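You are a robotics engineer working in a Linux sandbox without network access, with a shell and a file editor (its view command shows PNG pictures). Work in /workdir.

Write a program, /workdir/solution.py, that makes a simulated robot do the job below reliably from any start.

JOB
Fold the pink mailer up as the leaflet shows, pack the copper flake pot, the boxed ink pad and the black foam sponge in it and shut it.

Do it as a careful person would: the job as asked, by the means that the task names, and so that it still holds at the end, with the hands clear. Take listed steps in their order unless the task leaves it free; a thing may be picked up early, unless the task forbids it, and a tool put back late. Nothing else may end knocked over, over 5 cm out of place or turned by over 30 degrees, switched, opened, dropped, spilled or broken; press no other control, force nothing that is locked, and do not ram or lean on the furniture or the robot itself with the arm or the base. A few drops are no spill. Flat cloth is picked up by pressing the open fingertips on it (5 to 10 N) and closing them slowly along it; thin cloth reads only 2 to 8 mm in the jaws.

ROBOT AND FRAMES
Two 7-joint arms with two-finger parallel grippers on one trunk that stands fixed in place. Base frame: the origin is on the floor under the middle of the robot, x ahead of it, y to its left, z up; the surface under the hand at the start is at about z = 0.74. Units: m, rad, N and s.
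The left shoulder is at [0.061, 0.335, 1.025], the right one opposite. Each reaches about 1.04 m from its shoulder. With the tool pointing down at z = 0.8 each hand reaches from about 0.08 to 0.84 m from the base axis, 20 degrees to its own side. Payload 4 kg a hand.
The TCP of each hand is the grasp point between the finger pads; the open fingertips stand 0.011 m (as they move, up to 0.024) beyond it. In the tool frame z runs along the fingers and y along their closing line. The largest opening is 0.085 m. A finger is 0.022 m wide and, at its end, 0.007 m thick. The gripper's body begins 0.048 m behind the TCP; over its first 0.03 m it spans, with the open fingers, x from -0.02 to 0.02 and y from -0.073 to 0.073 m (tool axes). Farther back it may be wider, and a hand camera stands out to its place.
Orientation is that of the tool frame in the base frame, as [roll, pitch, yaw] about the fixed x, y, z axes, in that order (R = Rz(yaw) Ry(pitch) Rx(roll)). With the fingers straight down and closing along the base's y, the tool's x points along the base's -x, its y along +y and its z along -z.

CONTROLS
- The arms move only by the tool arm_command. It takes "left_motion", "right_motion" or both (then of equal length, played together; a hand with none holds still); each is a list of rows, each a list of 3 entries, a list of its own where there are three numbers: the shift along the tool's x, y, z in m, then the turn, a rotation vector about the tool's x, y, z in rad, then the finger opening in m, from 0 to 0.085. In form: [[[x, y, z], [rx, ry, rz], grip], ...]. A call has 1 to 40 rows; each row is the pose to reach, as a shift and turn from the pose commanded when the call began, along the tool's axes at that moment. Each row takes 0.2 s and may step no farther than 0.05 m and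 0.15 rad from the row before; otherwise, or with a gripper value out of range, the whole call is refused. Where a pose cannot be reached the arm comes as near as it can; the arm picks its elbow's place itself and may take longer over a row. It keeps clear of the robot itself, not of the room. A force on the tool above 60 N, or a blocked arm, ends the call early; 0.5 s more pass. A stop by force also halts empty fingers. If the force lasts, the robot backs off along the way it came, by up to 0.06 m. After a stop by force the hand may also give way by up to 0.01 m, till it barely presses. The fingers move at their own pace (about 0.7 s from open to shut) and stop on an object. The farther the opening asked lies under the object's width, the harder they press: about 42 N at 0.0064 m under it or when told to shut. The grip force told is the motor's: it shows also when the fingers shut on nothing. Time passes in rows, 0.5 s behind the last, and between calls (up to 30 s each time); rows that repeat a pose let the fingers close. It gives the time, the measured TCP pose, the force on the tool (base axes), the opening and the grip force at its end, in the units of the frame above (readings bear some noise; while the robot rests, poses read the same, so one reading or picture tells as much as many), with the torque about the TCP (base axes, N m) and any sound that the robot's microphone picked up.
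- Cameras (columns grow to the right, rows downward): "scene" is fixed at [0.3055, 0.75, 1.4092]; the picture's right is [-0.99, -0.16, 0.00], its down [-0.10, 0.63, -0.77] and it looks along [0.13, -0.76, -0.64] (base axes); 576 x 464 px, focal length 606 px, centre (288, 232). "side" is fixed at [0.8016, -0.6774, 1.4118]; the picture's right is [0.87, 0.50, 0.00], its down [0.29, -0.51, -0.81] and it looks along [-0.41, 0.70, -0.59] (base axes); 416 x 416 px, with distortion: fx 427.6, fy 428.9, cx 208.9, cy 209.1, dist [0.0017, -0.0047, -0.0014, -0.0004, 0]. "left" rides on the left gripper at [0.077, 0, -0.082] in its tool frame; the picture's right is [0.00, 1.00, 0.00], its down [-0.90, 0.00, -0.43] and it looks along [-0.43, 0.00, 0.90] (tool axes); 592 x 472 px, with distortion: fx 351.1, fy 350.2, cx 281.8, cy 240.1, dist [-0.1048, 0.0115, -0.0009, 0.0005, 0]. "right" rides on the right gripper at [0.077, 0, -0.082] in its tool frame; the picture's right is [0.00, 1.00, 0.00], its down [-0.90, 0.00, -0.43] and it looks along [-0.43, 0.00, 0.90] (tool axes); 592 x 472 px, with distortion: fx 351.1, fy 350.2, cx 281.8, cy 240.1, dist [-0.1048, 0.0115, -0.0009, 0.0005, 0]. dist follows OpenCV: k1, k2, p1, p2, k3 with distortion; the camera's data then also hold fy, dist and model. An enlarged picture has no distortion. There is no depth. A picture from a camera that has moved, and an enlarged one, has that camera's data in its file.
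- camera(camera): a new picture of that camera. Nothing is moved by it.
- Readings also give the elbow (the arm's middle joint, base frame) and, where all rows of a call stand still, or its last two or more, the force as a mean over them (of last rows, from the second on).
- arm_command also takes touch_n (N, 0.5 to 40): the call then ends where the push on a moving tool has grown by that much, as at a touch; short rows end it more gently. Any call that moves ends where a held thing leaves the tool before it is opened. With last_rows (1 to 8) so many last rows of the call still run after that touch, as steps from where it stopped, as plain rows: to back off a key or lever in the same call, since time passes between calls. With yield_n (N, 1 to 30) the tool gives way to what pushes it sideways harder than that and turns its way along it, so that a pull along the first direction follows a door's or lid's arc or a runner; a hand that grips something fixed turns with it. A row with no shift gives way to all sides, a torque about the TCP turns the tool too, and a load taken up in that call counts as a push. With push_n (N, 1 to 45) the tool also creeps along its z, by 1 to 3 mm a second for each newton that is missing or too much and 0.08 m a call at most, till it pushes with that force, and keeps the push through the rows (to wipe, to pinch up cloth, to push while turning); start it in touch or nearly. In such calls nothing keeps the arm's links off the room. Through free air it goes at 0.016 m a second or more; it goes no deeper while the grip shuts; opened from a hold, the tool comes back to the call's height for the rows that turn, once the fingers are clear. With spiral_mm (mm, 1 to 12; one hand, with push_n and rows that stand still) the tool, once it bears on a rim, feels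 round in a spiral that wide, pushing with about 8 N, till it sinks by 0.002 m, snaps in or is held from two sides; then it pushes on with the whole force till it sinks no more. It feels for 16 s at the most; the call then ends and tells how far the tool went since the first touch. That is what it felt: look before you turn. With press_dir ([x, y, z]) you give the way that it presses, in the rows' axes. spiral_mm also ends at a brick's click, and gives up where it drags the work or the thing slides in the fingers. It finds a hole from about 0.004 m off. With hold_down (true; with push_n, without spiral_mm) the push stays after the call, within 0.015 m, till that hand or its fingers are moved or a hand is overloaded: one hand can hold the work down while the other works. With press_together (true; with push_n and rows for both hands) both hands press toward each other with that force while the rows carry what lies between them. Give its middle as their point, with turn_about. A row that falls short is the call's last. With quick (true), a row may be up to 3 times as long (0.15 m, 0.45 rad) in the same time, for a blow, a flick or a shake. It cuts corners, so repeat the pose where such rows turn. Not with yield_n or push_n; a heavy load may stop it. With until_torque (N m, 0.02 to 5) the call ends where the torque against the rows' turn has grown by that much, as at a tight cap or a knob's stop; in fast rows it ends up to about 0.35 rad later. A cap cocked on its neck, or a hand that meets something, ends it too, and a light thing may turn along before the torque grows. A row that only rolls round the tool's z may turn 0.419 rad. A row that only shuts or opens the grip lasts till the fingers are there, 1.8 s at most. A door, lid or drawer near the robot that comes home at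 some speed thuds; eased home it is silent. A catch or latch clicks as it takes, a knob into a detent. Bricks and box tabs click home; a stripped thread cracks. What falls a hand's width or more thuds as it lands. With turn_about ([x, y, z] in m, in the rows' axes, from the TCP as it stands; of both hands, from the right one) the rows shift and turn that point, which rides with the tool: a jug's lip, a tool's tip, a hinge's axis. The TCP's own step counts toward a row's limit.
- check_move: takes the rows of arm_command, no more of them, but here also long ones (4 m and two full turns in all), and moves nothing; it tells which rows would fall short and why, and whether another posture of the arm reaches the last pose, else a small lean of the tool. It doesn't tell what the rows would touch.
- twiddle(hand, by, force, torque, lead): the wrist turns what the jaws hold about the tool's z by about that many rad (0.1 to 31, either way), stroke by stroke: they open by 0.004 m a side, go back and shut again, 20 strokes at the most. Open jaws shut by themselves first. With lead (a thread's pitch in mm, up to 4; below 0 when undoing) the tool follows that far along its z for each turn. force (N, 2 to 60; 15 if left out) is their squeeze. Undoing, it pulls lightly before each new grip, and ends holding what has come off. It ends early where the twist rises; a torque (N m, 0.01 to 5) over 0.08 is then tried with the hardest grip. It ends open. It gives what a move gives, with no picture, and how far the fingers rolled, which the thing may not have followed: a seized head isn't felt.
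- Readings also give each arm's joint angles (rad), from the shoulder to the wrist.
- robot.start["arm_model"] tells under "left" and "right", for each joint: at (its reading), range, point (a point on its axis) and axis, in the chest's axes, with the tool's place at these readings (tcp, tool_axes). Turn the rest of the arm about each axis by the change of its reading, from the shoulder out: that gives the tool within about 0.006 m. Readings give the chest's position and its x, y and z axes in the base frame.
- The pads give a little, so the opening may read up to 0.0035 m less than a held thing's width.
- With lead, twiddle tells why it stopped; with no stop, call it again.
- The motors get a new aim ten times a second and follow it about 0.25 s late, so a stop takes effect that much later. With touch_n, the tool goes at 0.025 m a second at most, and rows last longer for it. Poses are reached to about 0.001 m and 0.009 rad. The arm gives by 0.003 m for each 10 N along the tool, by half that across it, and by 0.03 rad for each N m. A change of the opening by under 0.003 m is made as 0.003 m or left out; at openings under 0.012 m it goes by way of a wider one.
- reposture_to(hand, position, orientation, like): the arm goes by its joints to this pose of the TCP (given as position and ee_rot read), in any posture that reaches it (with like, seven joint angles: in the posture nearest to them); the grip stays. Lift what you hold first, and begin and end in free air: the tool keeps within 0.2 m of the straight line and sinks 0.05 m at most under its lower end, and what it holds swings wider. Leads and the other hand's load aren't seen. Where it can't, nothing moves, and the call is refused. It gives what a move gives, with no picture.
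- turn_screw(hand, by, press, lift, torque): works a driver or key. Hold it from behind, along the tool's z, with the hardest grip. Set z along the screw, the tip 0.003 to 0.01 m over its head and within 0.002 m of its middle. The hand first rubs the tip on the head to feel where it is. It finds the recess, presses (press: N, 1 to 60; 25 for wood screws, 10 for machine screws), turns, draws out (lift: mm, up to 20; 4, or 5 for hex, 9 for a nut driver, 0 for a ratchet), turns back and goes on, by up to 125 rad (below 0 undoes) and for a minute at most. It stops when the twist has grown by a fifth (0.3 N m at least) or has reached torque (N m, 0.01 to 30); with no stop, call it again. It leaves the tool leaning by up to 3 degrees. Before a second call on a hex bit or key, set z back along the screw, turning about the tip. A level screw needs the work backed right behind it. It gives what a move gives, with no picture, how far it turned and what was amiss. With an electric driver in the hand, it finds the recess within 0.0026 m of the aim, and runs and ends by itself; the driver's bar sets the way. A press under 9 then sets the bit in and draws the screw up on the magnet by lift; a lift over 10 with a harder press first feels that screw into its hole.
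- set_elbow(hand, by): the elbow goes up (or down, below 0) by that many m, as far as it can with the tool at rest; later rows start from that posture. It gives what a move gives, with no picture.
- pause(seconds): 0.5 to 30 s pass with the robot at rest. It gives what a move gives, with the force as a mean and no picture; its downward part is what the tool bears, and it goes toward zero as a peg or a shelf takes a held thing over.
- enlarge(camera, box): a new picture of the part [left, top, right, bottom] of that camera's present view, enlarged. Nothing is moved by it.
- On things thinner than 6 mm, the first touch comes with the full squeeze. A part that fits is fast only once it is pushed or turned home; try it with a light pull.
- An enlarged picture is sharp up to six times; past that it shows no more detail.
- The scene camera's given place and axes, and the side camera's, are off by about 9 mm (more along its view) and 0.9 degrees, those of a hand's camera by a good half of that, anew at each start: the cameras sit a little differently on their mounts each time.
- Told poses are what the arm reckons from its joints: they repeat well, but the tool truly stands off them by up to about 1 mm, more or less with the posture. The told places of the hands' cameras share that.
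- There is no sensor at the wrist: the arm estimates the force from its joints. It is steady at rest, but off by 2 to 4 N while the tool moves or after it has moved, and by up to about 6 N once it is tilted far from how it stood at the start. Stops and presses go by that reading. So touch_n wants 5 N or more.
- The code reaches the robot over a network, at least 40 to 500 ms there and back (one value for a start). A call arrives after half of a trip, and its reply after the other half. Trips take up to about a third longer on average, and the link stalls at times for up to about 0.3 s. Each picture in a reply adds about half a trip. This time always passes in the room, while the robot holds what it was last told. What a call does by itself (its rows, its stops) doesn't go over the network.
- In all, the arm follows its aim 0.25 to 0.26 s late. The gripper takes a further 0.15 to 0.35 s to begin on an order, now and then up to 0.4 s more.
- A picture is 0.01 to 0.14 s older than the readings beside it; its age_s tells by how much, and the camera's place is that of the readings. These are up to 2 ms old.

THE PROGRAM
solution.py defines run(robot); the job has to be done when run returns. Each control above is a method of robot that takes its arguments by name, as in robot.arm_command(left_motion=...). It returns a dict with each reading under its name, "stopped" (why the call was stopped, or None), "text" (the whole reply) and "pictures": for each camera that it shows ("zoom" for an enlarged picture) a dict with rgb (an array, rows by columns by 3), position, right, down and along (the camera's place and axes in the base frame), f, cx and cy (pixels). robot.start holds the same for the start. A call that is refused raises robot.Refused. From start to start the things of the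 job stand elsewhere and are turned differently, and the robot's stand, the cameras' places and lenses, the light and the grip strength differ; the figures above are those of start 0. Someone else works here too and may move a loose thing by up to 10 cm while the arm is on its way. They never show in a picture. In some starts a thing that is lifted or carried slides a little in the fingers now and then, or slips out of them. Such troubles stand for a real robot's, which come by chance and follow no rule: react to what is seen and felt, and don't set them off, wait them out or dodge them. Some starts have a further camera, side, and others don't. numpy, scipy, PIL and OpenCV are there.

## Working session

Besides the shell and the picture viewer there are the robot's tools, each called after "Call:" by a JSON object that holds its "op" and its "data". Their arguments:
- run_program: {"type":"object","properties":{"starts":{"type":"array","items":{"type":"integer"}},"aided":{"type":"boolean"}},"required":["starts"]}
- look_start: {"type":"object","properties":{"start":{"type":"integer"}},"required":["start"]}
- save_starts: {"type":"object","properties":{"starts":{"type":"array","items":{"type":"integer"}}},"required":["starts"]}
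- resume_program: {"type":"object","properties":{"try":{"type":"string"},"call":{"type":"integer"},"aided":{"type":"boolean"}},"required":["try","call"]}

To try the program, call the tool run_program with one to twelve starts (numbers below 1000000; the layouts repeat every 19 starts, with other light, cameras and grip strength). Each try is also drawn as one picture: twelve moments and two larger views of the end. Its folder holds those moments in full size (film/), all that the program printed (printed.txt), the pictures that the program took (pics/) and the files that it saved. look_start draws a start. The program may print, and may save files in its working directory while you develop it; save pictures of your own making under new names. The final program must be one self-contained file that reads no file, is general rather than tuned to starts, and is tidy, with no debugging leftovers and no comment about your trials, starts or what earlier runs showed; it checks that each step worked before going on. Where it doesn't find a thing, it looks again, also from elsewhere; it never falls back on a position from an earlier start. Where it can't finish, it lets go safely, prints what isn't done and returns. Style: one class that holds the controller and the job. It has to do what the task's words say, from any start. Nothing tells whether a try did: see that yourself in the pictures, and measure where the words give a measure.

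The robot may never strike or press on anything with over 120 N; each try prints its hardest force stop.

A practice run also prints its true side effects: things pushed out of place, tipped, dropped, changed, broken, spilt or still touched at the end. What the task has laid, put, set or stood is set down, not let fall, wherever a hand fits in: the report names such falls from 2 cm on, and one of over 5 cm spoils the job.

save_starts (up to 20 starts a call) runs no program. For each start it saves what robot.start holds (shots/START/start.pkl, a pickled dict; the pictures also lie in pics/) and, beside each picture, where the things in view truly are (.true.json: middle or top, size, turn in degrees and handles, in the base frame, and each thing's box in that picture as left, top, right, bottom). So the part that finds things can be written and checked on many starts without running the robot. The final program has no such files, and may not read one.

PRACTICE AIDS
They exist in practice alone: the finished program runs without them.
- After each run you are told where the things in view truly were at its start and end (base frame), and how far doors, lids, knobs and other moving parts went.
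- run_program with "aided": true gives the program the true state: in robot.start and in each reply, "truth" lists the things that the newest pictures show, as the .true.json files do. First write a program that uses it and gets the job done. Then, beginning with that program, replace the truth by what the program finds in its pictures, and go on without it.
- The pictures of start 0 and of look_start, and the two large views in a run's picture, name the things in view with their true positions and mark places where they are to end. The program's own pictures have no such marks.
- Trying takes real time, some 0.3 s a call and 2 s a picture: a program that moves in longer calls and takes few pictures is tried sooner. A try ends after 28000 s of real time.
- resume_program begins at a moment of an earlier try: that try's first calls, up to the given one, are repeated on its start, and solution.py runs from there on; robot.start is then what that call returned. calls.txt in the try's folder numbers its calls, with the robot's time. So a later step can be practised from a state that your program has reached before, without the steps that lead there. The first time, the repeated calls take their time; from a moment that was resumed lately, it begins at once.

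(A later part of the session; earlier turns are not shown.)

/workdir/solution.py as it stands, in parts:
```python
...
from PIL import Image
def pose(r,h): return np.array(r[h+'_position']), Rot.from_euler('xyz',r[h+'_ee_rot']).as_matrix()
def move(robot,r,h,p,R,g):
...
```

View /tmp/leaf.png

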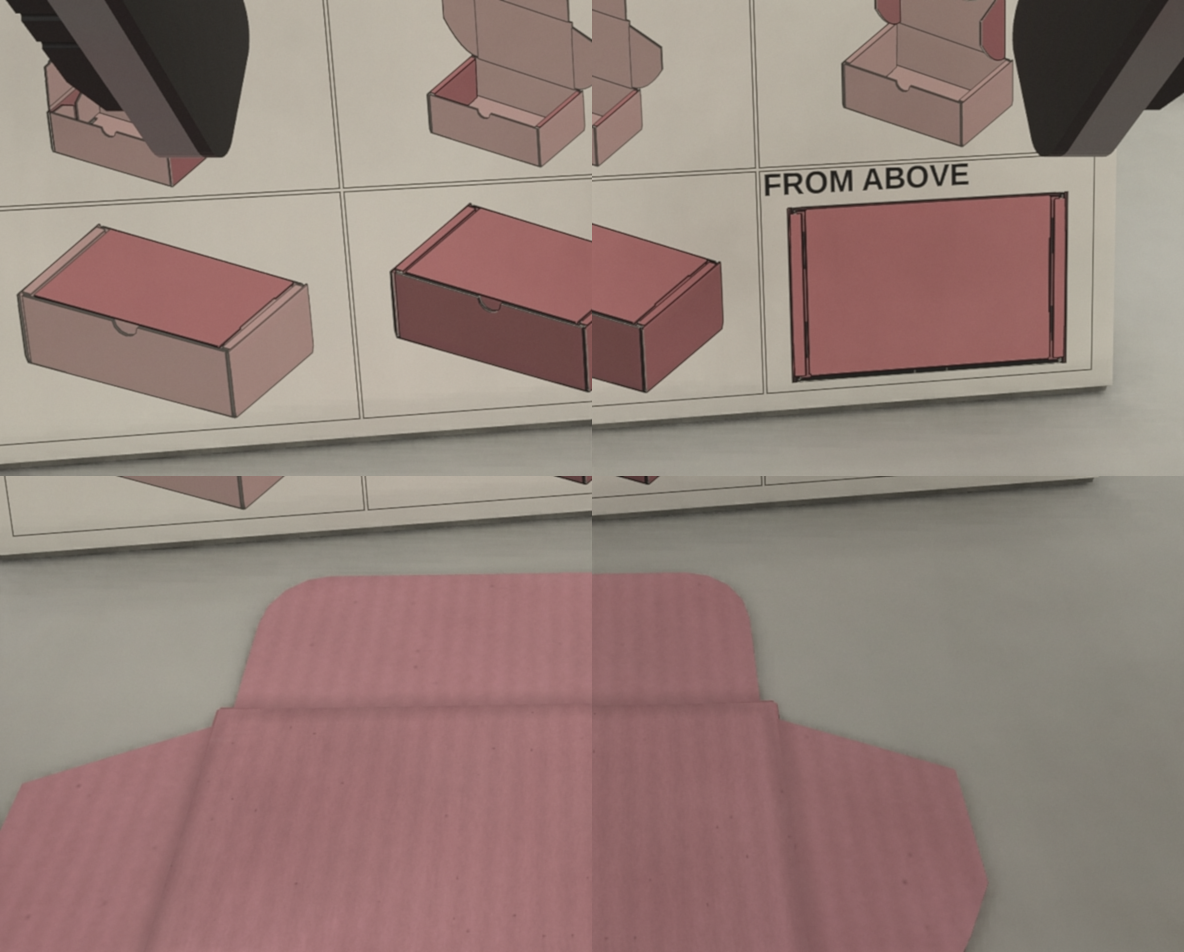

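View /tmp/a.png

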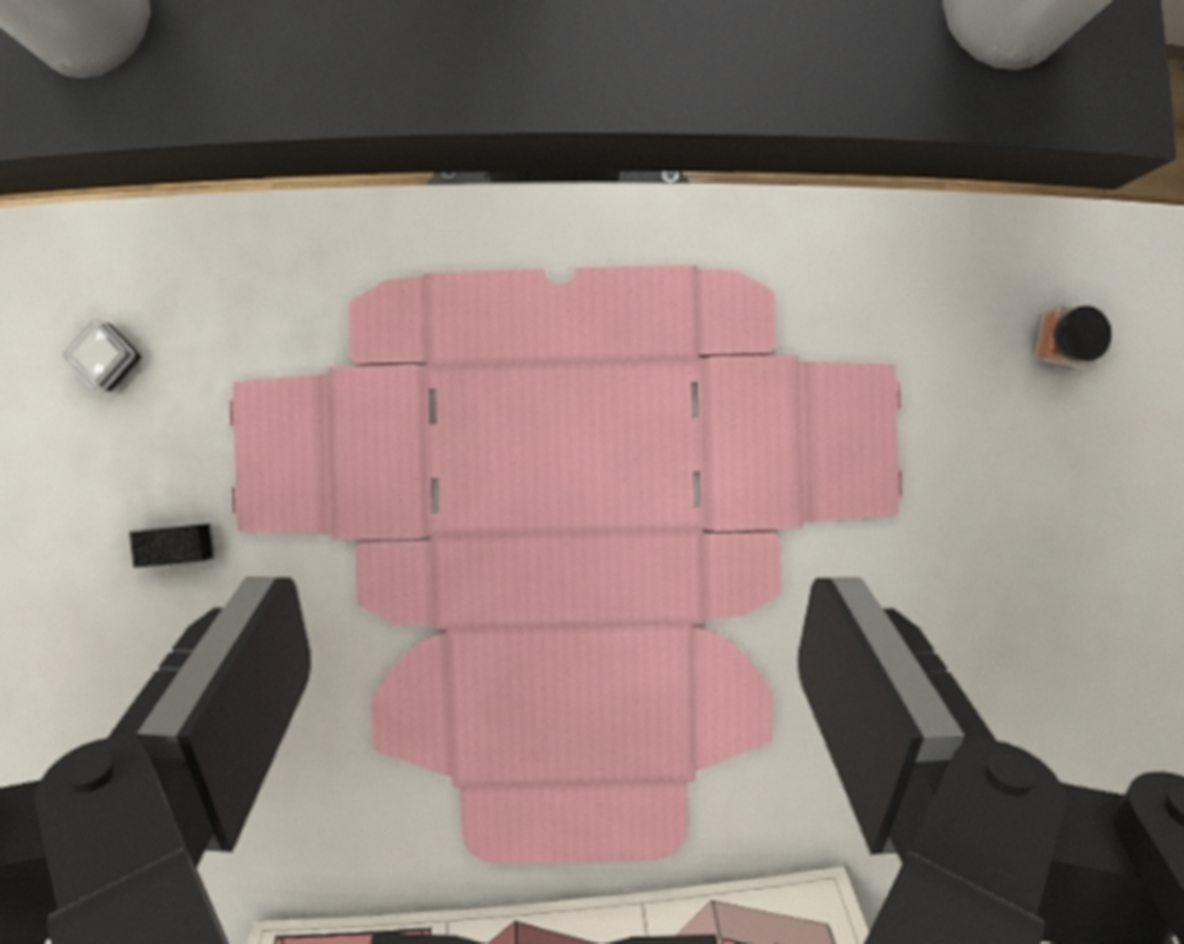

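```bash
cd /workdir
cat > dev/lib.py <<'E'
import numpy as np, json, pickle, time
from scipy.spatial.transform import Rotation as Rot
from PIL import Image
import cv2
D=np.diag([-1.,1,-1])
A=np.array
def rx(a): return Rot.from_euler('x',a,degrees=True).as_matrix()
def ry(a): return Rot.from_euler('y',a,degrees=True).as_matrix()
def rz(a): return Rot.from_euler('z',a,degrees=True).as_matrix()
def f3(v,k=1000): return '['+' '.join('%.1f'%(x*k) for x in v)+']'
SHORT={'front wall':'F','back wall':'B','lid':'lid','tuck flap':'tuck','left lid wing':'Lw','right lid wing':'Rw','left front ear':'Lfe','right front ear':'Rfe','left back ear':'Lbe','right back ear':'Rbe','left outer wall':'Lo','left wall top':'Lt','left inner wall':'Li','right outer wall':'Ro','right wall top':'Rt','right inner wall':'Ri'}
class Bot:
    def __init__(s,robot):
        s.robot=robot; s.r=robot.start; s.n=0
        if 'left_position' not in s.r: s.r=robot.pause(seconds=0.5)
        s.cmd={h:s.meas(h) for h in('left','right')}
        s.g={h:min(0.085,max(0,s.r[h+'_opening'])) for h in('left','right')}
        s.T={}; s.note(robot.start); s.shots=[]
        s.o=np.zeros(3); s.B=np.eye(3)
    def meas(s,h): return A(s.r[h+'_position']),Rot.from_euler('xyz',s.r[h+'_ee_rot']).as_matrix()
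    def note(s,r):
        tr=r.get('truth') or []
        for t in tr: s.T[t['name']]=t
        return tr
    def angles(s,tr):
        return ' '.join('%s=%.0f'%(SHORT[t['name'][12:]],t['now']) for t in sorted(tr,key=lambda t:t['name']) if 'now' in t and t['name'][12:] in SHORT)
    def frame(s):
        m=s.T['pink mailer']; s.o=A([m['centre'][0],m['centre'][1],0.74]); s.B=rz(m['yaw']+90)
    def tip(s,g): return 0.011+0.013*np.sqrt(max(0,1-(g/0.085)**2))
    def play(s,paths,**kw):
        n=max(len(p) for p in paths.values())
        for k in range(0,n,40):
            a={}
            for h,P in paths.items():
                P=(P+[P[-1]]*n)[:n][k:k+40]; p0,R0=s.cmd[h]
                a[h+'_motion']=[[(R0.T@(p-p0)).tolist(),Rot.from_matrix(R0.T@R).as_rotvec().tolist(),float(g)] for p,R,g in P]
                s.cmd[h]=P[-1][:2]; s.g[h]=P[-1][2]
            s.r=s.robot.arm_command(**a,**kw); s.n+=1
            if s.r['stopped'] or kw.get('push_n'):
                print('  STOP',s.r['stopped'])
                for h in paths: s.cmd[h]=s.meas(h)
                break
            for h in paths:
                e=np.linalg.norm(s.meas(h)[0]-s.cmd[h][0])
                if e>0.006: print('  OFF',h,f3(s.meas(h)[0]-s.cmd[h][0]),[l for l in s.r['text'].split('\n') if not l.startswith(('left_','right_','chest','clock'))])
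        return s.r
    def interp(s,h,W,step=0.04,turn=0.12):
        p0,R0=s.cmd[h]; out=[]
        for p,R,g in W:
            w=Rot.from_matrix(R0.T@R).as_rotvec()
            n=int(max(np.linalg.norm(p-p0)/step,np.linalg.norm(w)/turn))+1
            out+=[(p0+(p-p0)*k/n,R0@Rot.from_rotvec(w*k/n).as_matrix(),g) for k in range(1,n+1)]
            p0,R0=p,R
        return out
    def W(s,q,R,g,off=(0,0,0)):
        """fingertip-middle (plus off in tool axes) at box point q with box-frame orientation R"""
        Rw=s.B@R
        return (s.o+s.B@A(q,float)-Rw@(A([0,0,s.tip(g)])+A(off)),Rw,g)
    def go(s,h,W,step=0.04,turn=0.12,**kw): return s.play({h:s.interp(h,W,step,turn)},**kw)
    def go2(s,WL,WR,step=0.04,**kw): return s.play({'left':s.interp('left',WL,step),'right':s.interp('right',WR,step)},**kw)
    def where(s,h):
        p,R=s.meas(h); return s.B.T@(p+R@A([0,0,s.tip(s.g[h])])-s.o)
    def rep(s,tag,h=None):
        print(tag,'t=%.1f'%s.r['clock'],*['%s %s F%s g%.1f'%(k[0],f3(s.where(k)),f3(s.B.T@A(s.r[k+'_wrist_force']),1),s.r[k+'_opening']*1000) for k in ([h] if h else ('left','right'))],*[l for l in s.r['text'].split('\n') if 'sound' in l or 'heard' in l])
    def look(s,tag,cam='side',q=(0,0,0.03),size=0.2):
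        c=s.cams[cam] if hasattr(s,'cams') else s.robot.start['pictures'][cam]
        if cam in('left','right') : r=s.robot.camera(camera=cam); im=r['pictures'][cam]['rgb']
        else:
            d=s.o+s.B@A(q)-c['position']; z=d@c['along']; x=c['cx']+c['f']*(d@c['right'])/z; y=c['cy']+c['f']*(d@c['down'])/z; w=c['f']*size/z
            H,Wd=c['rgb'].shape[:2]
            r=s.robot.enlarge(camera=cam,box=[int(max(0,x-w)),int(max(0,y-w*.8)),int(min(Wd,x+w)),int(min(H,y+w*.8))]); im=r['pictures']['zoom']['rgb']
        tr=s.note(r); m=[t for t in tr if t['name']=='pink mailer']
        print('   ',tag,s.angles(tr),(m[0]['centre'],m[0]['yaw'],m[0]['tilt']) if m else '')
        im=cv2.resize(np.ascontiguousarray(im),(480,384),interpolation=cv2.INTER_AREA); cv2.putText(im,tag,(5,20),0,0.7,(255,255,0),2); s.shots.append(im)
    def sheet(s):
        n=len(s.shots)
        for k in range(0,n,12):
            S=s.shots[k:k+12]; c=min(len(S),4 if len(S)>6 else 3); Wd=np.zeros((384*((len(S)+c-1)//c),480*c,3),np.uint8)
            for j,im in enumerate(S): Wd[j//c*384:j//c*384+384,j%c*480:j%c*480+480]=im
            Image.fromarray(Wd).save('sheet%d.jpg'%(k//12),quality=88)
def run(robot):
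    b=Bot(robot)
    try: exp(b)
    finally: b.sheet()
E
cat > dev/mk.sh <<'E'
#!/bin/bash
cd /workdir; cat dev/lib.py dev/$1.py > solution.py; python3 -m py_compile solution.py
E
chmod +x dev/mk.sh
cat > dev/e1.py <<'E'
def exp(b):
    b.frame(); b.B=rz(1.5)
    RL=rx(-20)@D; RR=rz(0)@D
    b.go2([b.W([0,0.125,0.05],RL,0)],[b.W([-0.135,-0.05,0.05],RR,0)])
    b.rep('above')
    b.go('left',[b.W([0,0.125,0.012],RL,0)]); b.rep('near','left')
    b.go('left',[b.W([0,0.125,-0.005],RL,0)],step=0.002,touch_n=6); b.rep('touch','left'); print(b.r['text'])
    b.go('right',[b.W([-0.135,-0.05,0.006],RR,0)]); b.rep('near','right')
    for z in (0.003,0.002,0.001,0,-0.001,-0.002):
        b.go('right',[b.W([-0.135,-0.05,z],RR,0)]*3); b.rep('z%g'%z,'right')
    b.go('right',[b.W([-0.135,-0.05,0.0007],RR,0)]*3); b.rep('up','right')
    b.look('down','side',(-0.1,-0.05,0.02),0.1)
    for u in (-0.132,-0.131,-0.130,-0.129,-0.128,-0.127):
        b.go('right',[b.W([u,-0.05,0.0007],RR,0)]*3); b.rep('u%g'%u)
    b.look('pre','side',(-0.1,-0.05,0.02),0.1)
    for z,u in ((0.004,-0.127),(0.008,-0.1265),(0.014,-0.125),(0.02,-0.12)):
        b.go('right',[b.W([u,-0.05,z],RR,0)],step=0.002); b.rep('z%g'%z)
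        b.look('z%g'%z,'side',(-0.1,-0.05,0.02),0.1)
E
dev/mk.sh e1
```

```text
(no output)
```

Call:
{"op": "run_program", "data": {"starts": [8], "aided": true}}

```text
start 8: the program ran to its end; ended at 37 s after 27 calls; force stops 0; side effects: order box left side is still touched; picture: runs/004_start8/film.png
truly, at the start (base frame, m): pink mailer middle [0.376, 0.015, 0.741], turned -89.0 degrees; copper flake pot middle [0.301, 0.36, 0.756], turned 168.0 degrees; pink mailer inside top [0.38, 0.015, 0.743], turned -89.0 degrees; boxed ink pad middle [0.312, -0.302, 0.751], turned -135.0 degrees; black foam sponge middle [0.442, -0.252, 0.749]; pink mailer right inner wall middle [0.381, -0.179, 0.741], turned to 0.0 degrees (shut 90.0, open 0.0); pink mailer right back ear middle [0.466, -0.098, 0.741], turned to 0.0 degrees (shut 90.0, open 0.0); pink mailer right wall top middle [0.38, -0.145, 0.741], turned to 0.0 degrees (shut 90.0, open 0.0); pink mailer right lid wing middle [0.554, -0.086, 0.741], turned to 0.0 degrees (shut 90.0, open 0.0); pink mailer right outer wall middle [0.379, -0.11, 0.741], turned to -0.0 degrees (shut 90.0, open 0.0); pink mailer left back ear middle [0.46, 0.132, 0.741], turned to 0.0 degrees (shut 90.0, open 0.0); pink mailer left wall top middle [0.372, 0.175, 0.741], turned to 0.0 degrees (shut 90.0, open 0.0); pink mailer left outer wall middle [0.373, 0.14, 0.741], turned to -0.0 degrees (shut 90.0, open 0.0); pink mailer left inner wall middle [0.371, 0.209, 0.741], turned to 0.0 degrees (shut 90.0, open 0.0); pink mailer right front ear middle [0.292, -0.102, 0.741], turned to -0.0 degrees (shut 90.0, open 0.0); pink mailer left lid wing middle [0.548, 0.125, 0.741], turned to 0.0 degrees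 (shut 90.0, open 0.0)
truly, at the end (base frame, m): pink mailer middle [0.379, 0.015, 0.741], turned -88.0 degrees; copper flake pot middle [0.301, 0.36, 0.756], turned 168.0 degrees; pink mailer inside top [0.383, 0.016, 0.743], turned -88.0 degrees; boxed ink pad middle [0.312, -0.302, 0.751], turned -135.0 degrees; black foam sponge middle [0.442, -0.252, 0.749]; pink mailer left outer wall middle [0.374, 0.14, 0.741], turned to -0.0 degrees (shut 90.0, open 0.0); pink mailer left wall top middle [0.372, 0.175, 0.741], turned to 0.0 degrees (shut 90.0, open 0.0); pink mailer left inner wall middle [0.371, 0.209, 0.742], turned to -0.0 degrees (shut 90.0, open 0.0); pink mailer front wall middle [0.291, 0.012, 0.742], turned to 0.0 degrees (shut 90.0, open 0.0); pink mailer right front ear middle [0.297, -0.103, 0.742], turned to 0.0 degrees (shut 90.0, open 0.0); pink mailer left front ear middle [0.287, 0.127, 0.742], turned to 0.0 degrees (shut 90.0, open 0.0); pink mailer left back ear middle [0.461, 0.134, 0.742], turned to 0.0 degrees (shut 90.0, open 0.0); pink mailer right outer wall middle [0.384, -0.109, 0.742], turned to 0.0 degrees (shut 90.0, open 0.0); pink mailer back wall middle [0.467, 0.019, 0.741], turned to -0.0 degrees (shut 90.0, open 0.0); pink mailer right wall top middle [0.385, -0.144, 0.742], turned to -0.0 degrees (shut 90.0, open 0.0); pink mailer left lid wing middle [0.549, 0.128, 0.742], turned to 0.0 degrees (shut 90.0, open 0.0)
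truly, parts that move: pink mailer right inner wall turns from 90 (shut) to 0 (open) degrees: 0 at the start, 0 to 0 on the way, 0 at the end; pink mailer right back ear turns from 90 (shut) to 0 (open) degrees: 0 at the start, 0 to 0 on the way, 0 at the end; pink mailer right wall top turns from 90 (shut) to 0 (open) degrees: 0 at the start, 0 to 0 on the way, -0 at the end; pink mailer right lid wing turns from 90 (shut) to 0 (open) degrees: 0 at the start, 0 to 0 on the way, 0 at the end; pink mailer right outer wall turns from 90 (shut) to 0 (open) degrees: -0 at the start, -0 to -0 on the way, 0 at the end; pink mailer left back ear turns from 90 (shut) to 0 (open) degrees: 0 at the start, 0 to 0 on the way, 0 at the end; pink mailer left wall top turns from 90 (shut) to 0 (open) degrees: 0 at the start, 0 to 0 on the way, 0 at the end; pink mailer left outer wall turns from 90 (shut) to 0 (open) degrees: -0 at the start, -0 to -0 on the way, -0 at the end
_opening: 0.0
right_grip_force: 27.2
right_joint angles: [0.457, 0.62, -0.768, 2.143, 0.721, 0.658, 1.438]
right_elbow: [0.2789, -0.23, 1.37]
left joints allow a turn about the tool's z of: [1.571, -6.283]
chest position: [-0.0002, -0.0, 1.0247]
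chest axes: [[1.0, 0.0, 0.0], [0.0, 1.0, 0.0], [0.0, 0.0, 1.0]]
stopped in row 8 (left hand): the force on the tool changed by as much as was asked; the commanded pose now lies on the row's line, as far along as the tool got
near t=7.6 r [-135.8 -50.9 5.6] F[-1.5 -0.3 -1.2] g0.0
z0.003 t=9.1 r [-135.0 -50.1 3.1] F[-2.2 0.7 -0.7] g0.0
z0.002 t=10.6 r [-134.9 -50.3 2.2] F[-2.0 1.0 -0.5] g0.0
z0.001 t=12.1 r [-134.9 -50.2 1.4] F[-1.5 1.6 0.3] g0.0
z0 t=13.6 r [-135.0 -50.3 0.3] F[-1.4 1.0 0.3] g0.0
z-0.001 t=15.1 r [-134.7 -50.1 0.2] F[-0.4 1.1 2.2] g0.0
z-0.002 t=16.6 r [-134.7 -50.2 0.1] F[0.7 1.2 5.3] g0.0
up t=18.3 r [-135.1 -50.5 0.5] F[-1.3 1.0 0.0] g0.0
    down B=-0 F=-0 Lbe=0 Lfe=-0 Li=-0 Lw=0 Lo=-0 Lt=0 Rfe=-0 Ro=-0 Rt=0 ([0.376, 0.015, 0.741], -89.0, 0)
u-0.132 t=20.4 l [0.0 125.2 3.9] F[0.6 -0.5 1.9] g0.0 r [-132.6 -50.6 0.6] F[-1.8 1.0 0.0] g0.0
u-0.131 t=22.0 l [0.0 125.2 3.9] F[0.6 -0.5 1.9] g0.0 r [-131.5 -50.1 0.6] F[-2.0 0.9 0.2] g0.0
u-0.13 t=23.5 l [0.1 125.1 3.9] F[0.7 -0.6 1.8] g0.0 r [-130.1 -50.7 0.7] F[-2.1 1.7 0.0] g0.0
u-0.129 t=25.0 l [0.2 125.2 3.9] F[0.9 -0.5 1.8] g0.0 r [-129.6 -50.0 0.5] F[-2.6 2.1 0.5] g0.0
u-0.128 t=26.5 l [0.2 125.2 3.9] F[1.2 -0.3 1.9] g0.0 r [-128.1 -50.5 0.7] F[-2.3 2.1 0.1] g0.0
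u-0.127 t=27.9 l [0.2 125.2 3.9] F[1.4 -0.3 1.8] g0.0 r [-127.4 -50.2 0.7] F[-2.4 2.3 -0.3] g0.0
    pre B=-0 F=0 Lbe=0 Lfe=0 Li=-0 Lw=0 Lo=-0 Lt=0 Rfe=0 Ro=0 Rt=-0 ([0.379, 0.015, 0.742], -88.0, 0)
z0.004 t=29.8 l [0.2 125.2 3.9] F[1.3 -0.3 1.8] g0.0 r [-127.1 -50.3 3.7] F[-1.8 1.7 -1.3] g0.0
    z0.004 B=-0 F=0 Lbe=0 Lfe=0 Li=-0 Lw=0 Lo=-0 Lt=0 Rfe=0 Ro=0 Rt=-0 ([0.379, 0.015, 0.741], -88.0, 0)
z0.008 t=31.9 l [0.2 125.2 3.9] F[1.3 -0.4 1.9] g0.0 r [-127.0 -50.4 7.8] F[-1.1 2.7 -0.6] g0.0
    z0.008 B=-0 F=0 Lbe=0 Lfe=0 Li=-0 Lw=0 Lo=-0 Lt=0 Rfe=0 Ro=0 Rt=-0 ([0.379, 0.015, 0.741], -88.0, 0)
z0.014 t=34.2 l [0.2 125.2 3.9] F[1.3 -0.5 1.7] g0.0 r [-124.4 -50.0 14.1] F[-1.0 2.6 -0.5] g0.0
    z0.014 B=-0 F=0 Lbe=0 Lfe=0 Li=-0 Lw=0 Lo=-0 Lt=0 Rfe=0 Ro=0 Rt=-0 ([0.379, 0.015, 0.741], -88.0, 0)
z0.02 t=36.5 l [0.2 125.2 3.9] F[1.2 -0.4 1.8] g0.0 r [-119.9 -49.9 20.2] F[-1.1 0.7 -2.0] g0.0
    z0.02 B=-0 F=0 Lbe=0 Lfe=0 Li=-0 Lw=0 Lo=-0 Lt=0 Rfe=0 Ro=0 Rt=-0 ([0.379, 0.015, 0.741], -88.0, 0)
```

```bash
cd /workdir; head -16 runs/004_start8/printed.txt
```

```text
above t=2.7 l [-0.3 124.8 50.5] F[0.8 -1.0 -1.0] g0.0 r [-135.5 -49.9 49.7] F[0.6 1.3 -0.9] g0.0
near t=3.8 l [0.1 125.4 12.2] F[-0.5 -2.1 1.6] g0.0
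  STOP stopped in row 8 (left hand): the force on the tool changed by as much as was asked; the commanded pose now lies on the row's line, as far along as the tool got
touch t=6.3 l [0.0 125.2 3.9] F[0.7 -0.3 2.0] g0.0
clock: 6.3
left_position: [0.3725, 0.1484, 0.7664]
left_ee_rot: [-2.792, 0.001, -3.115]
left_wrist_force: [0.7, -0.3, 2.0]
left_ft_torque: [0.17, 0.2, -0.12]
left_opening: 0.0
left_grip_force: 29.7
left_joint angles: [-0.166, 0.724, -0.553, 2.271, 0.161, 0.126, 2.707]
left_elbow: [0.331, 0.3822, 1.342]
right_position: [0.2422, -0.0387, 0.8139]
right_ee_rot: [-3.14, -0.002, -3.114]
right_wrist_force: [0.7, 0.8, -0.6]
```

View /workdir/runs/004_start8/sheet0.jpg

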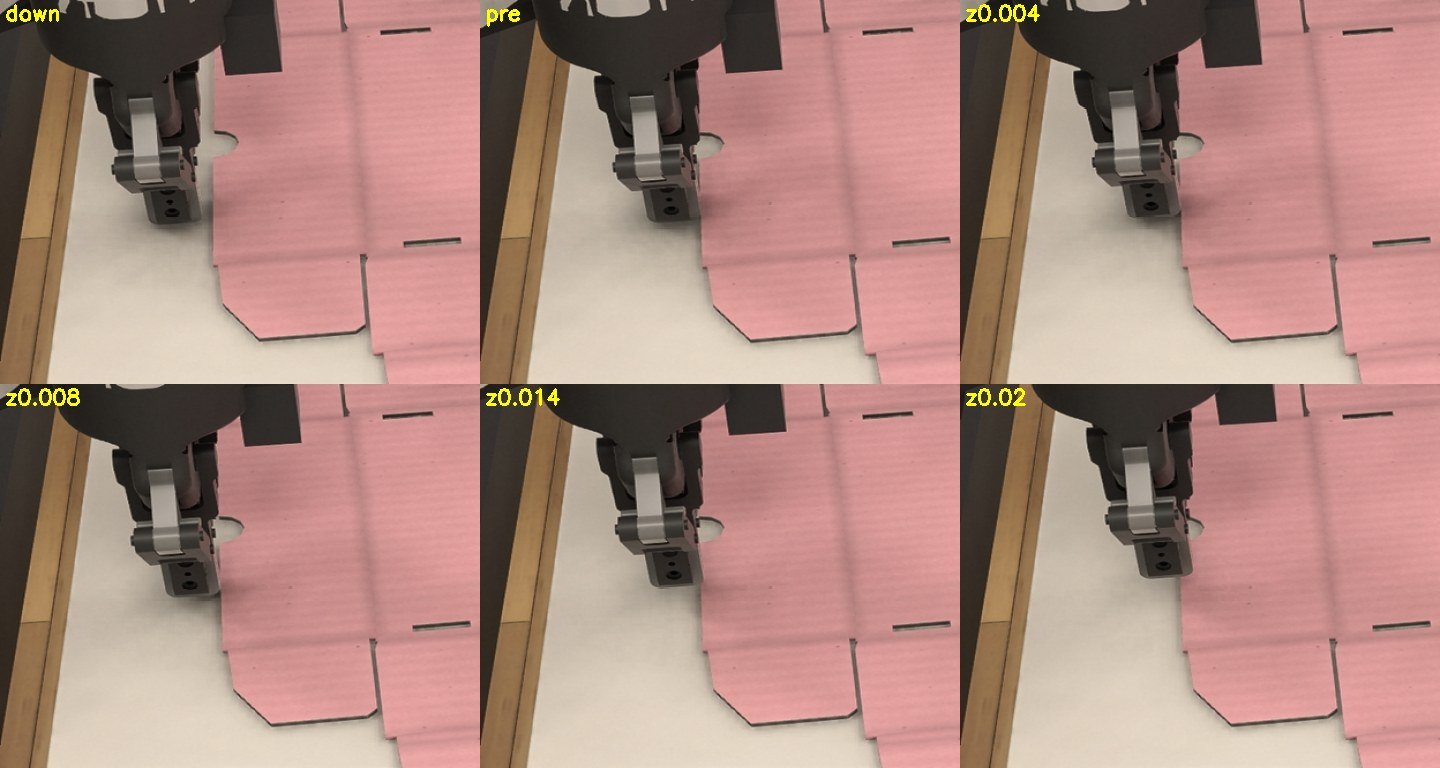

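```bash
cd /workdir; cat > dev/e1.py <<'E'
def exp(b):
    b.frame(); b.B=rz(1.5)
    RL=rx(-0)@D; RR=rz(0)@D
    b.go2([b.W([0.10,0.0,0.05],RL,0.085)],[b.W([-0.135,-0.03,0.05],RR,0)])
    b.go2([b.W([0.10,0.0,0.008],RL,0.085)],[b.W([-0.135,-0.03,0.008],RR,0)]); b.rep('near')
    for z in (0.002,0.0,-0.001):
        b.go('left',[b.W([0.10,0.0,z],RL,0.085)]*3); b.rep('z%g'%z,'left')
    b.go('right',[b.W([-0.135,-0.03,0.0005],RR,0)]*3); b.rep('up','right')
    for u in (-0.131,-0.129,-0.128,-0.127):
        b.go('right',[b.W([u,-0.03,0.0005],RR,0)]*3); b.rep('u%g'%u)
    b.look('pre','side',(-0.1,-0.05,0.02),0.1)
    for z,u in ((0.004,-0.127),(0.008,-0.1265),(0.014,-0.125),(0.02,-0.12),(0.03,-0.10)):
        b.go('right',[b.W([u,-0.03,z],RR,0)],step=0.002); b.rep('z%g'%z)
        b.look('z%g'%z,'side',(-0.1,-0.05,0.02),0.1)
E
dev/mk.sh e1
```

```text
(no output)
```

Call:
{"op": "run_program", "data": {"starts": [8], "aided": true}}

```text
start 8: the program ran to its end; ended at 30 s after 21 calls; force stops 0; side effects: order box back is still touched; picture: runs/005_start8/film.png
truly, at the start (base frame, m): pink mailer middle [0.376, 0.015, 0.741], turned -89.0 degrees; copper flake pot middle [0.301, 0.36, 0.756], turned 168.0 degrees; pink mailer inside top [0.38, 0.015, 0.743], turned -89.0 degrees; boxed ink pad middle [0.312, -0.302, 0.751], turned -135.0 degrees; black foam sponge middle [0.442, -0.252, 0.749]; pink mailer right inner wall middle [0.381, -0.179, 0.741], turned to 0.0 degrees (shut 90.0, open 0.0); pink mailer right back ear middle [0.466, -0.098, 0.741], turned to 0.0 degrees (shut 90.0, open 0.0); pink mailer right wall top middle [0.38, -0.145, 0.741], turned to 0.0 degrees (shut 90.0, open 0.0); pink mailer right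 lid wing middle [0.554, -0.086, 0.741], turned to 0.0 degrees (shut 90.0, open 0.0); pink mailer right outer wall middle [0.379, -0.11, 0.741], turned to -0.0 degrees (shut 90.0, open 0.0); pink mailer left back ear middle [0.46, 0.132, 0.741], turned to 0.0 degrees (shut 90.0, open 0.0); pink mailer left wall top middle [0.372, 0.175, 0.741], turned to 0.0 degrees (shut 90.0, open 0.0); pink mailer left outer wall middle [0.373, 0.14, 0.741], turned to -0.0 degrees (shut 90.0, open 0.0); pink mailer left inner wall middle [0.371, 0.209, 0.741], turned to 0.0 degrees (shut 90.0, open 0.0); pink mailer right front ear middle [0.292, -0.102, 0.741], turned to -0.0 degrees (shut 90.0, open 0.0); pink mailer left lid wing middle [0.548, 0.125, 0.741], turned to 0.0 degrees (shut 90.0, open 0.0)
truly, at the end (base frame, m): pink mailer middle [0.379, 0.015, 0.742], turned -88.0 degrees; copper flake pot middle [0.301, 0.36, 0.756], turned 168.0 degrees; pink mailer inside top [0.383, 0.015, 0.743], turned -88.0 degrees; boxed ink pad middle [0.312, -0.302, 0.751], turned -135.0 degrees; black foam sponge middle [0.442, -0.252, 0.749]; pink mailer back wall middle [0.467, 0.017, 0.741], turned to -0.0 degrees (shut 90.0, open 0.0); pink mailer front wall middle [0.291, 0.012, 0.742], turned to 0.7 degrees (shut 90.0, open 0.0); pink mailer lid middle [0.553, 0.02, 0.742], turned to 0.1 degrees (shut 90.0, open 0.0); pink mailer right front ear middle [0.296, -0.103, 0.742], turned to 0.0 degrees (shut 90.0, open 0.0); pink mailer left back ear middle [0.462, 0.132, 0.742], turned to 0.0 degrees (shut 90.0, open 0.0); pink mailer right back ear middle [0.469, -0.098, 0.742], turned to 0.0 degrees (shut 90.0, open 0.0); pink mailer left lid wing middle [0.55, 0.125, 0.742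], turned to 0.0 degrees (shut 90.0, open 0.0); pink mailer right lid wing middle [0.557, -0.085, 0.742], turned to 0.0 degrees (shut 90.0, open 0.0); pink mailer right outer wall middle [0.382, -0.11, 0.742], turned to 0.0 degrees (shut 90.0, open 0.0); pink mailer left front ear middle [0.289, 0.127, 0.742], turned to 0.0 degrees (shut 90.0, open 0.0); pink mailer tuck flap middle [0.636, 0.022, 0.742], turned to -0.0 degrees (shut 90.0, open 0.0)
truly, parts that move: pink mailer right inner wall turns from 90 (shut) to 0 (open) degrees: 0 at the start, 0 to 0 on the way, 0 at the end; pink mailer right back ear turns from 90 (shut) to 0 (open) degrees: 0 at the start, 0 to 0 on the way, 0 at the end; pink mailer right wall top turns from 90 (shut) to 0 (open) degrees: 0 at the start, 0 to 0 on the way, 0 at the end; pink mailer right lid wing turns from 90 (shut) to 0 (open) degrees: 0 at the start, 0 to 0 on the way, 0 at the end; pink mailer right outer wall turns from 90 (shut) to 0 (open) degrees: -0 at the start, -0 to -0 on the way, 0 at the end; pink mailer left back ear turns from 90 (shut) to 0 (open) degrees: 0 at the start, 0 to 0 on the way, 0 at the end; pink mailer left wall top turns from 90 (shut) to 0 (open) degrees: 0 at the start, 0 to 0 on the way, 0 at the end; pink mailer left outer wall turns from 90 (shut) to 0 (open) degrees: -0 at the start, -0 to -0 on the way, 0 at the end
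near t=4.2 l [99.5 0.0 8.1] F[-0.2 0.0 0.5] g85.2 r [-135.0 -30.1 7.8] F[-1.1 -0.3 -1.0] g0.0
z0.002 t=5.8 l [99.9 0.2 2.4] F[-0.1 -1.1 -0.7] g85.2
z0 t=7.3 l [100.0 0.3 2.3] F[-1.0 -0.2 2.4] g85.2
z-0.001 t=8.8 l [100.0 0.3 2.2] F[-1.5 0.2 4.4] g85.7
up t=10.4 r [-134.8 -29.9 0.7] F[-0.7 -0.2 -0.2] g0.0
u-0.131 t=11.9 l [100.0 0.3 2.2] F[-1.4 0.1 4.5] g85.7 r [-131.2 -30.3 0.9] F[-0.7 0.4 0.0] g0.0
u-0.129 t=13.4 l [100.7 0.2 2.1] F[0.3 0.4 4.1] g85.2 r [-129.2 -30.2 0.8] F[-3.6 -0.2 -0.4] g0.0
u-0.128 t=14.9 l [100.8 0.2 2.2] F[0.3 0.4 4.2] g85.2 r [-129.2 -30.2 0.8] F[-3.7 -0.2 -0.4] g0.0
u-0.127 t=16.4 l [101.6 0.0 2.1] F[1.4 0.1 3.9] g85.2 r [-128.2 -30.4 0.9] F[-4.4 0.0 0.0] g0.0
    pre B=0 F=-0 Lbe=0 Lfe=0 Lw=0 Lo=0 lid=0 Rbe=0 Rfe=0 Rw=0 tuck=-0 ([0.378, 0.015, 0.742], -88.0, 0)
z0.004 t=18.2 l [101.6 0.0 2.1] F[1.5 0.2 3.7] g85.2 r [-128.1 -30.3 3.7] F[-3.5 0.4 -0.4] g0.0
    z0.004 B=1 F=-0 Lbe=0 Lfe=0 Lw=0 Lo=0 lid=0 Rbe=0 Rfe=0 Rw=0 tuck=-0 ([0.378, 0.015, 0.742], -88.0, 1)
z0.008 t=20.4 l [102.2 0.2 2.1] F[2.2 -0.3 3.4] g85.2 r [-127.3 -30.6 7.5] F[-4.4 0.5 -0.3] g0.0
    z0.008 B=2 F=0 Lbe=0 Lfe=0 Lw=0 Lo=0 lid=0 Rbe=0 Rfe=0 Rw=0 tuck=-0 ([0.379, 0.015, 0.744], -88.0, 2)
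z0.014 t=22.8 l [102.1 0.2 2.1] F[2.0 -0.3 3.5] g85.2 r [-124.6 -29.8 14.7] F[-1.3 1.0 -1.2] g0.0
    z0.014 B=-0 F=1 Lbe=0 Lfe=0 Lw=0 Lo=0 lid=0 Rbe=0 Rfe=0 Rw=0 tuck=-0 ([0.379, 0.015, 0.742], -88.0, 0)
z0.02 t=25.1 l [102.0 0.2 2.1] F[1.8 -0.3 3.7] g85.2 r [-119.9 -30.2 20.3] F[-2.0 1.8 -1.7] g0.0
    z0.02 B=-0 F=1 Lbe=0 Lfe=0 Lw=0 Lo=0 lid=0 Rbe=0 Rfe=0 Rw=0 tuck=-0 ([0.379, 0.015, 0.742], -88.0, 0)
z0.03 t=29.1 l [101.9 0.2 2.1] F[1.4 -0.1 3.7] g85.2 r [-99.8 -30.4 30.1] F[-2.1 -0.0 -1.6] g0.0
    z0.03 B=-0 F=1 Lbe=0 Lfe=0 Lw=0 lid=0 Rbe=0 Rfe=0 Rw=0 Ro=0 tuck=-0 ([0.379, 0.015, 0.742], -88.0, 0)
```

```bash
cd /workdir; cat > dev/e1.py <<'E'
def exp(b):
    b.frame(); b.B=rz(1.5)
    RL=rx(0)@ry(15)@D; RR=ry(-10)@D
    RR=D
    b.go2([b.W([0.035,0.0,0.05],RL,0.085,(-0.011,0,0))],[b.W([-0.135,-0.03,0.05],RR,0)])
    b.go2([b.W([0.035,0.0,0.008],RL,0.085,(-0.011,0,0))],[b.W([-0.135,-0.03,0.008],RR,0)]); b.rep('near')
    b.go('left',[b.W([0.035,0.0,-0.004],RL,0.085,(-0.011,0,0))]*3); b.rep('hold','left')
    b.go('right',[b.W([-0.135,-0.03,-0.0005],RR,0)]*3); b.rep('dn','right')
    def at(a,r,R=RR): return b.W([-0.0565-r*np.cos(np.radians(a)),-0.03,-0.0005+r*np.sin(np.radians(a))],R,0,(-0.011,0,0))
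    b.go('right',[at(0,0.0595)]); b.rep('pre')
    b.look('pre','side',(-0.1,-0.05,0.02),0.1)
    b.go('right',[at(a,0.0595-0.002*a/30) for a in (4,10,16,23,30)]); b.rep('30')
    b.look('30','side',(-0.1,-0.05,0.02),0.1)
    b.go('right',[at(30,0.08)]); b.rep('rel')
    b.look('rel','side',(-0.1,-0.05,0.02),0.1)
    b.robot.pause(seconds=10)
    b.look('rel10','side',(-0.1,-0.05,0.02),0.1)
E
dev/mk.sh e1
```

```text
(no output)
```

Call:
{"op": "run_program", "data": {"starts": [8], "aided": true}}

```text
start 8: the program ran to its end; ended at 25 s after 12 calls; force stops 0; side effects: order box is still touched; picture: runs/006_start8/film.png
truly, at the start (base frame, m): pink mailer middle [0.376, 0.015, 0.741], turned -89.0 degrees; copper flake pot middle [0.301, 0.36, 0.756], turned 168.0 degrees; pink mailer inside top [0.38, 0.015, 0.743], turned -89.0 degrees; boxed ink pad middle [0.312, -0.302, 0.751], turned -135.0 degrees; black foam sponge middle [0.442, -0.252, 0.749]; pink mailer right inner wall middle [0.381, -0.179, 0.741], turned to 0.0 degrees (shut 90.0, open 0.0); pink mailer right back ear middle [0.466, -0.098, 0.741], turned to 0.0 degrees (shut 90.0, open 0.0); pink mailer right wall top middle [0.38, -0.145, 0.741], turned to 0.0 degrees (shut 90.0, open 0.0); pink mailer right lid wing middle [0.554, -0.086, 0.741], turned to 0.0 degrees (shut 90.0, open 0.0); pink mailer right outer wall middle [0.379, -0.11, 0.741], turned to -0.0 degrees (shut 90.0, open 0.0); pink mailer left back ear middle [0.46, 0.132, 0.741], turned to 0.0 degrees (shut 90.0, open 0.0); pink mailer left wall top middle [0.372, 0.175, 0.741], turned to 0.0 degrees (shut 90.0, open 0.0); pink mailer left outer wall middle [0.373, 0.14, 0.741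], turned to -0.0 degrees (shut 90.0, open 0.0); pink mailer left inner wall middle [0.371, 0.209, 0.741], turned to 0.0 degrees (shut 90.0, open 0.0); pink mailer right front ear middle [0.292, -0.102, 0.741], turned to -0.0 degrees (shut 90.0, open 0.0); pink mailer left lid wing middle [0.548, 0.125, 0.741], turned to 0.0 degrees (shut 90.0, open 0.0)
truly, at the end (base frame, m): pink mailer middle [0.378, 0.015, 0.741], turned -88.0 degrees; copper flake pot middle [0.301, 0.36, 0.756], turned 168.0 degrees; pink mailer inside top [0.382, 0.015, 0.743], turned -88.0 degrees; boxed ink pad middle [0.312, -0.302, 0.751], turned -135.0 degrees; black foam sponge middle [0.442, -0.252, 0.749]; pink mailer back wall middle [0.466, 0.017, 0.741], turned to 0.0 degrees (shut 90.0, open 0.0); pink mailer front wall middle [0.29, 0.012, 0.742], turned to 0.9 degrees (shut 90.0, open 0.0); pink mailer right front ear middle [0.295, -0.103, 0.742], turned to 0.0 degrees (shut 90.0, open 0.0); pink mailer right outer wall middle [0.382, -0.11, 0.741], turned to 0.0 degrees (shut 90.0, open 0.0); pink mailer left outer wall middle [0.374, 0.14, 0.742], turned to 0.0 degrees (shut 90.0, open 0.0); pink mailer right back ear middle [0.468, -0.098, 0.742], turned to 0.0 degrees (shut 90.0, open 0.0); pink mailer left back ear middle [0.461, 0.132, 0.742], turned to 0.0 degrees (shut 90.0, open 0.0); pink mailer lid middle [0.552, 0.02, 0.741], turned to -0.0 degrees (shut 90.0, open 0.0); pink mailer right wall top middle [0.383, -0.145, 0.742], turned to -0.0 degrees (shut 90.0, open 0.0); pink mailer left front ear middle [0.288, 0.127, 0.742], turned to 0.0 degrees (shut 90.0, open 0.0); pink mailer left wall top middle [0.373, 0.175, 0.742], turned to -0.0 degrees (shut 90.0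, open 0.0)
truly, parts that move: pink mailer right inner wall turns from 90 (shut) to 0 (open) degrees: 0 at the start, 0 to 0 on the way, 0 at the end; pink mailer right back ear turns from 90 (shut) to 0 (open) degrees: 0 at the start, 0 to 0 on the way, 0 at the end; pink mailer right wall top turns from 90 (shut) to 0 (open) degrees: 0 at the start, 0 to 0 on the way, -0 at the end; pink mailer right lid wing turns from 90 (shut) to 0 (open) degrees: 0 at the start, 0 to 0 on the way, 0 at the end; pink mailer right outer wall turns from 90 (shut) to 0 (open) degrees: -0 at the start, -0 to -0 on the way, 0 at the end; pink mailer left back ear turns from 90 (shut) to 0 (open) degrees: 0 at the start, 0 to 0 on the way, 0 at the end; pink mailer left wall top turns from 90 (shut) to 0 (open) degrees: 0 at the start, 0 to 0 on the way, -0 at the end; pink mailer left outer wall turns from 90 (shut) to 0 (open) degrees: -0 at the start, -0 to -0 on the way, 0 at the end
near t=4.2 l [23.9 0.2 10.7] F[-0.3 -0.3 0.1] g85.2 r [-135.6 -30.3 8.1] F[-0.9 -0.5 -0.9] g0.0
hold t=5.7 l [24.4 -0.5 4.8] F[-2.3 1.2 9.6] g85.7
dn t=7.3 r [-135.5 -30.0 0.2] F[0.6 0.8 1.7] g0.0
pre t=8.4 l [25.2 -0.7 4.8] F[-1.4 0.6 8.8] g85.7 r [-129.7 -30.4 0.2] F[-4.0 -0.6 3.5] g0.0
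    pre B=0 F=0 Lbe=0 Lfe=0 Lo=0 Lt=-0 lid=-0 Rbe=0 Rfe=0 Ro=0 Rt=-0 ([0.377, 0.015, 0.741], -89.0, 0)
30 t=10.8 l [26.0 -0.9 4.7] F[0.2 -0.2 9.7] g85.7 r [-117.5 -29.8 28.3] F[-1.0 0.2 -1.5] g0.0
    30 B=0 F=1 Lbe=0 Lfe=0 Lo=0 Lt=0 lid=-0 Rbe=0 Rfe=0 Ro=0 Rt=-0 ([0.378, 0.015, 0.741], -88.0, 0)
rel t=12.5 l [26.0 -0.9 4.7] F[0.2 -0.3 9.7] g85.7 r [-137.4 -30.4 39.3] F[-2.4 0.8 -0.7] g0.0
    rel B=0 F=1 Lbe=0 Lfe=0 Lo=0 Lt=-0 lid=-0 Rbe=0 Rfe=0 Ro=0 Rt=-0 ([0.378, 0.015, 0.741], -88.0, 0)
    rel10 B=0 F=1 Lbe=0 Lfe=0 Lo=0 Lt=-0 lid=-0 Rbe=0 Rfe=0 Ro=0 Rt=-0 ([0.378, 0.015, 0.741], -88.0, 0)
```

```bash
cd /workdir; cat >> dev/lib.py <<'E'
def ang(b,name,cam='side'):
    r=b.robot.camera(camera=cam); b.note(r)
    return b.T['pink mailer '+name]['now']
E
cat > dev/e1.py <<'E'
def exp(b):
    b.frame(); b.B=rz(1.5)
    RL=rx(0)@ry(15)@D
    RR=D
    b.go2([b.W([0.035,0.0,0.05],RL,0.085,(-0.011,0,0))],[b.W([-0.135,-0.03,0.05],RR,0)])
    b.go2([b.W([0.035,0.0,0.008],RL,0.085,(-0.011,0,0))],[b.W([-0.135,-0.03,0.008],RR,0)])
    b.go('left',[b.W([0.035,0.0,-0.007],RL,0.085,(-0.011,0,0))]*3); b.rep('hold','left')
    for k in range(3):
        b.go('right',[b.W([-0.135,-0.03,0.01],RR,0),b.W([-0.135,-0.03,-0.001],RR,0)])
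        def at(a,r,R=RR): return b.W([-0.0565-r*np.cos(np.radians(a)),-0.03,-0.001+r*np.sin(np.radians(a))],R,0,(-0.011,0,0))
        b.go('right',[at(0,0.058-0.001*k)]); b.rep('pre')
        for a in (3,5,7,10,14,20,30):
            b.go('right',[at(a,0.058-0.001*k-0.002*a/30)]); print(a,ang(b,'front wall'),f3(b.where('right')),f3(b.r['right_wrist_force'],1))
        b.look('30','side',(-0.1,-0.05,0.02),0.1)
        b.go('right',[at(30,0.08)])
        b.look('rel','side',(-0.1,-0.05,0.02),0.1)
        if b.T['pink mailer front wall']['now']>8: break
E
dev/mk.sh e1
```

```text
(no output)
```

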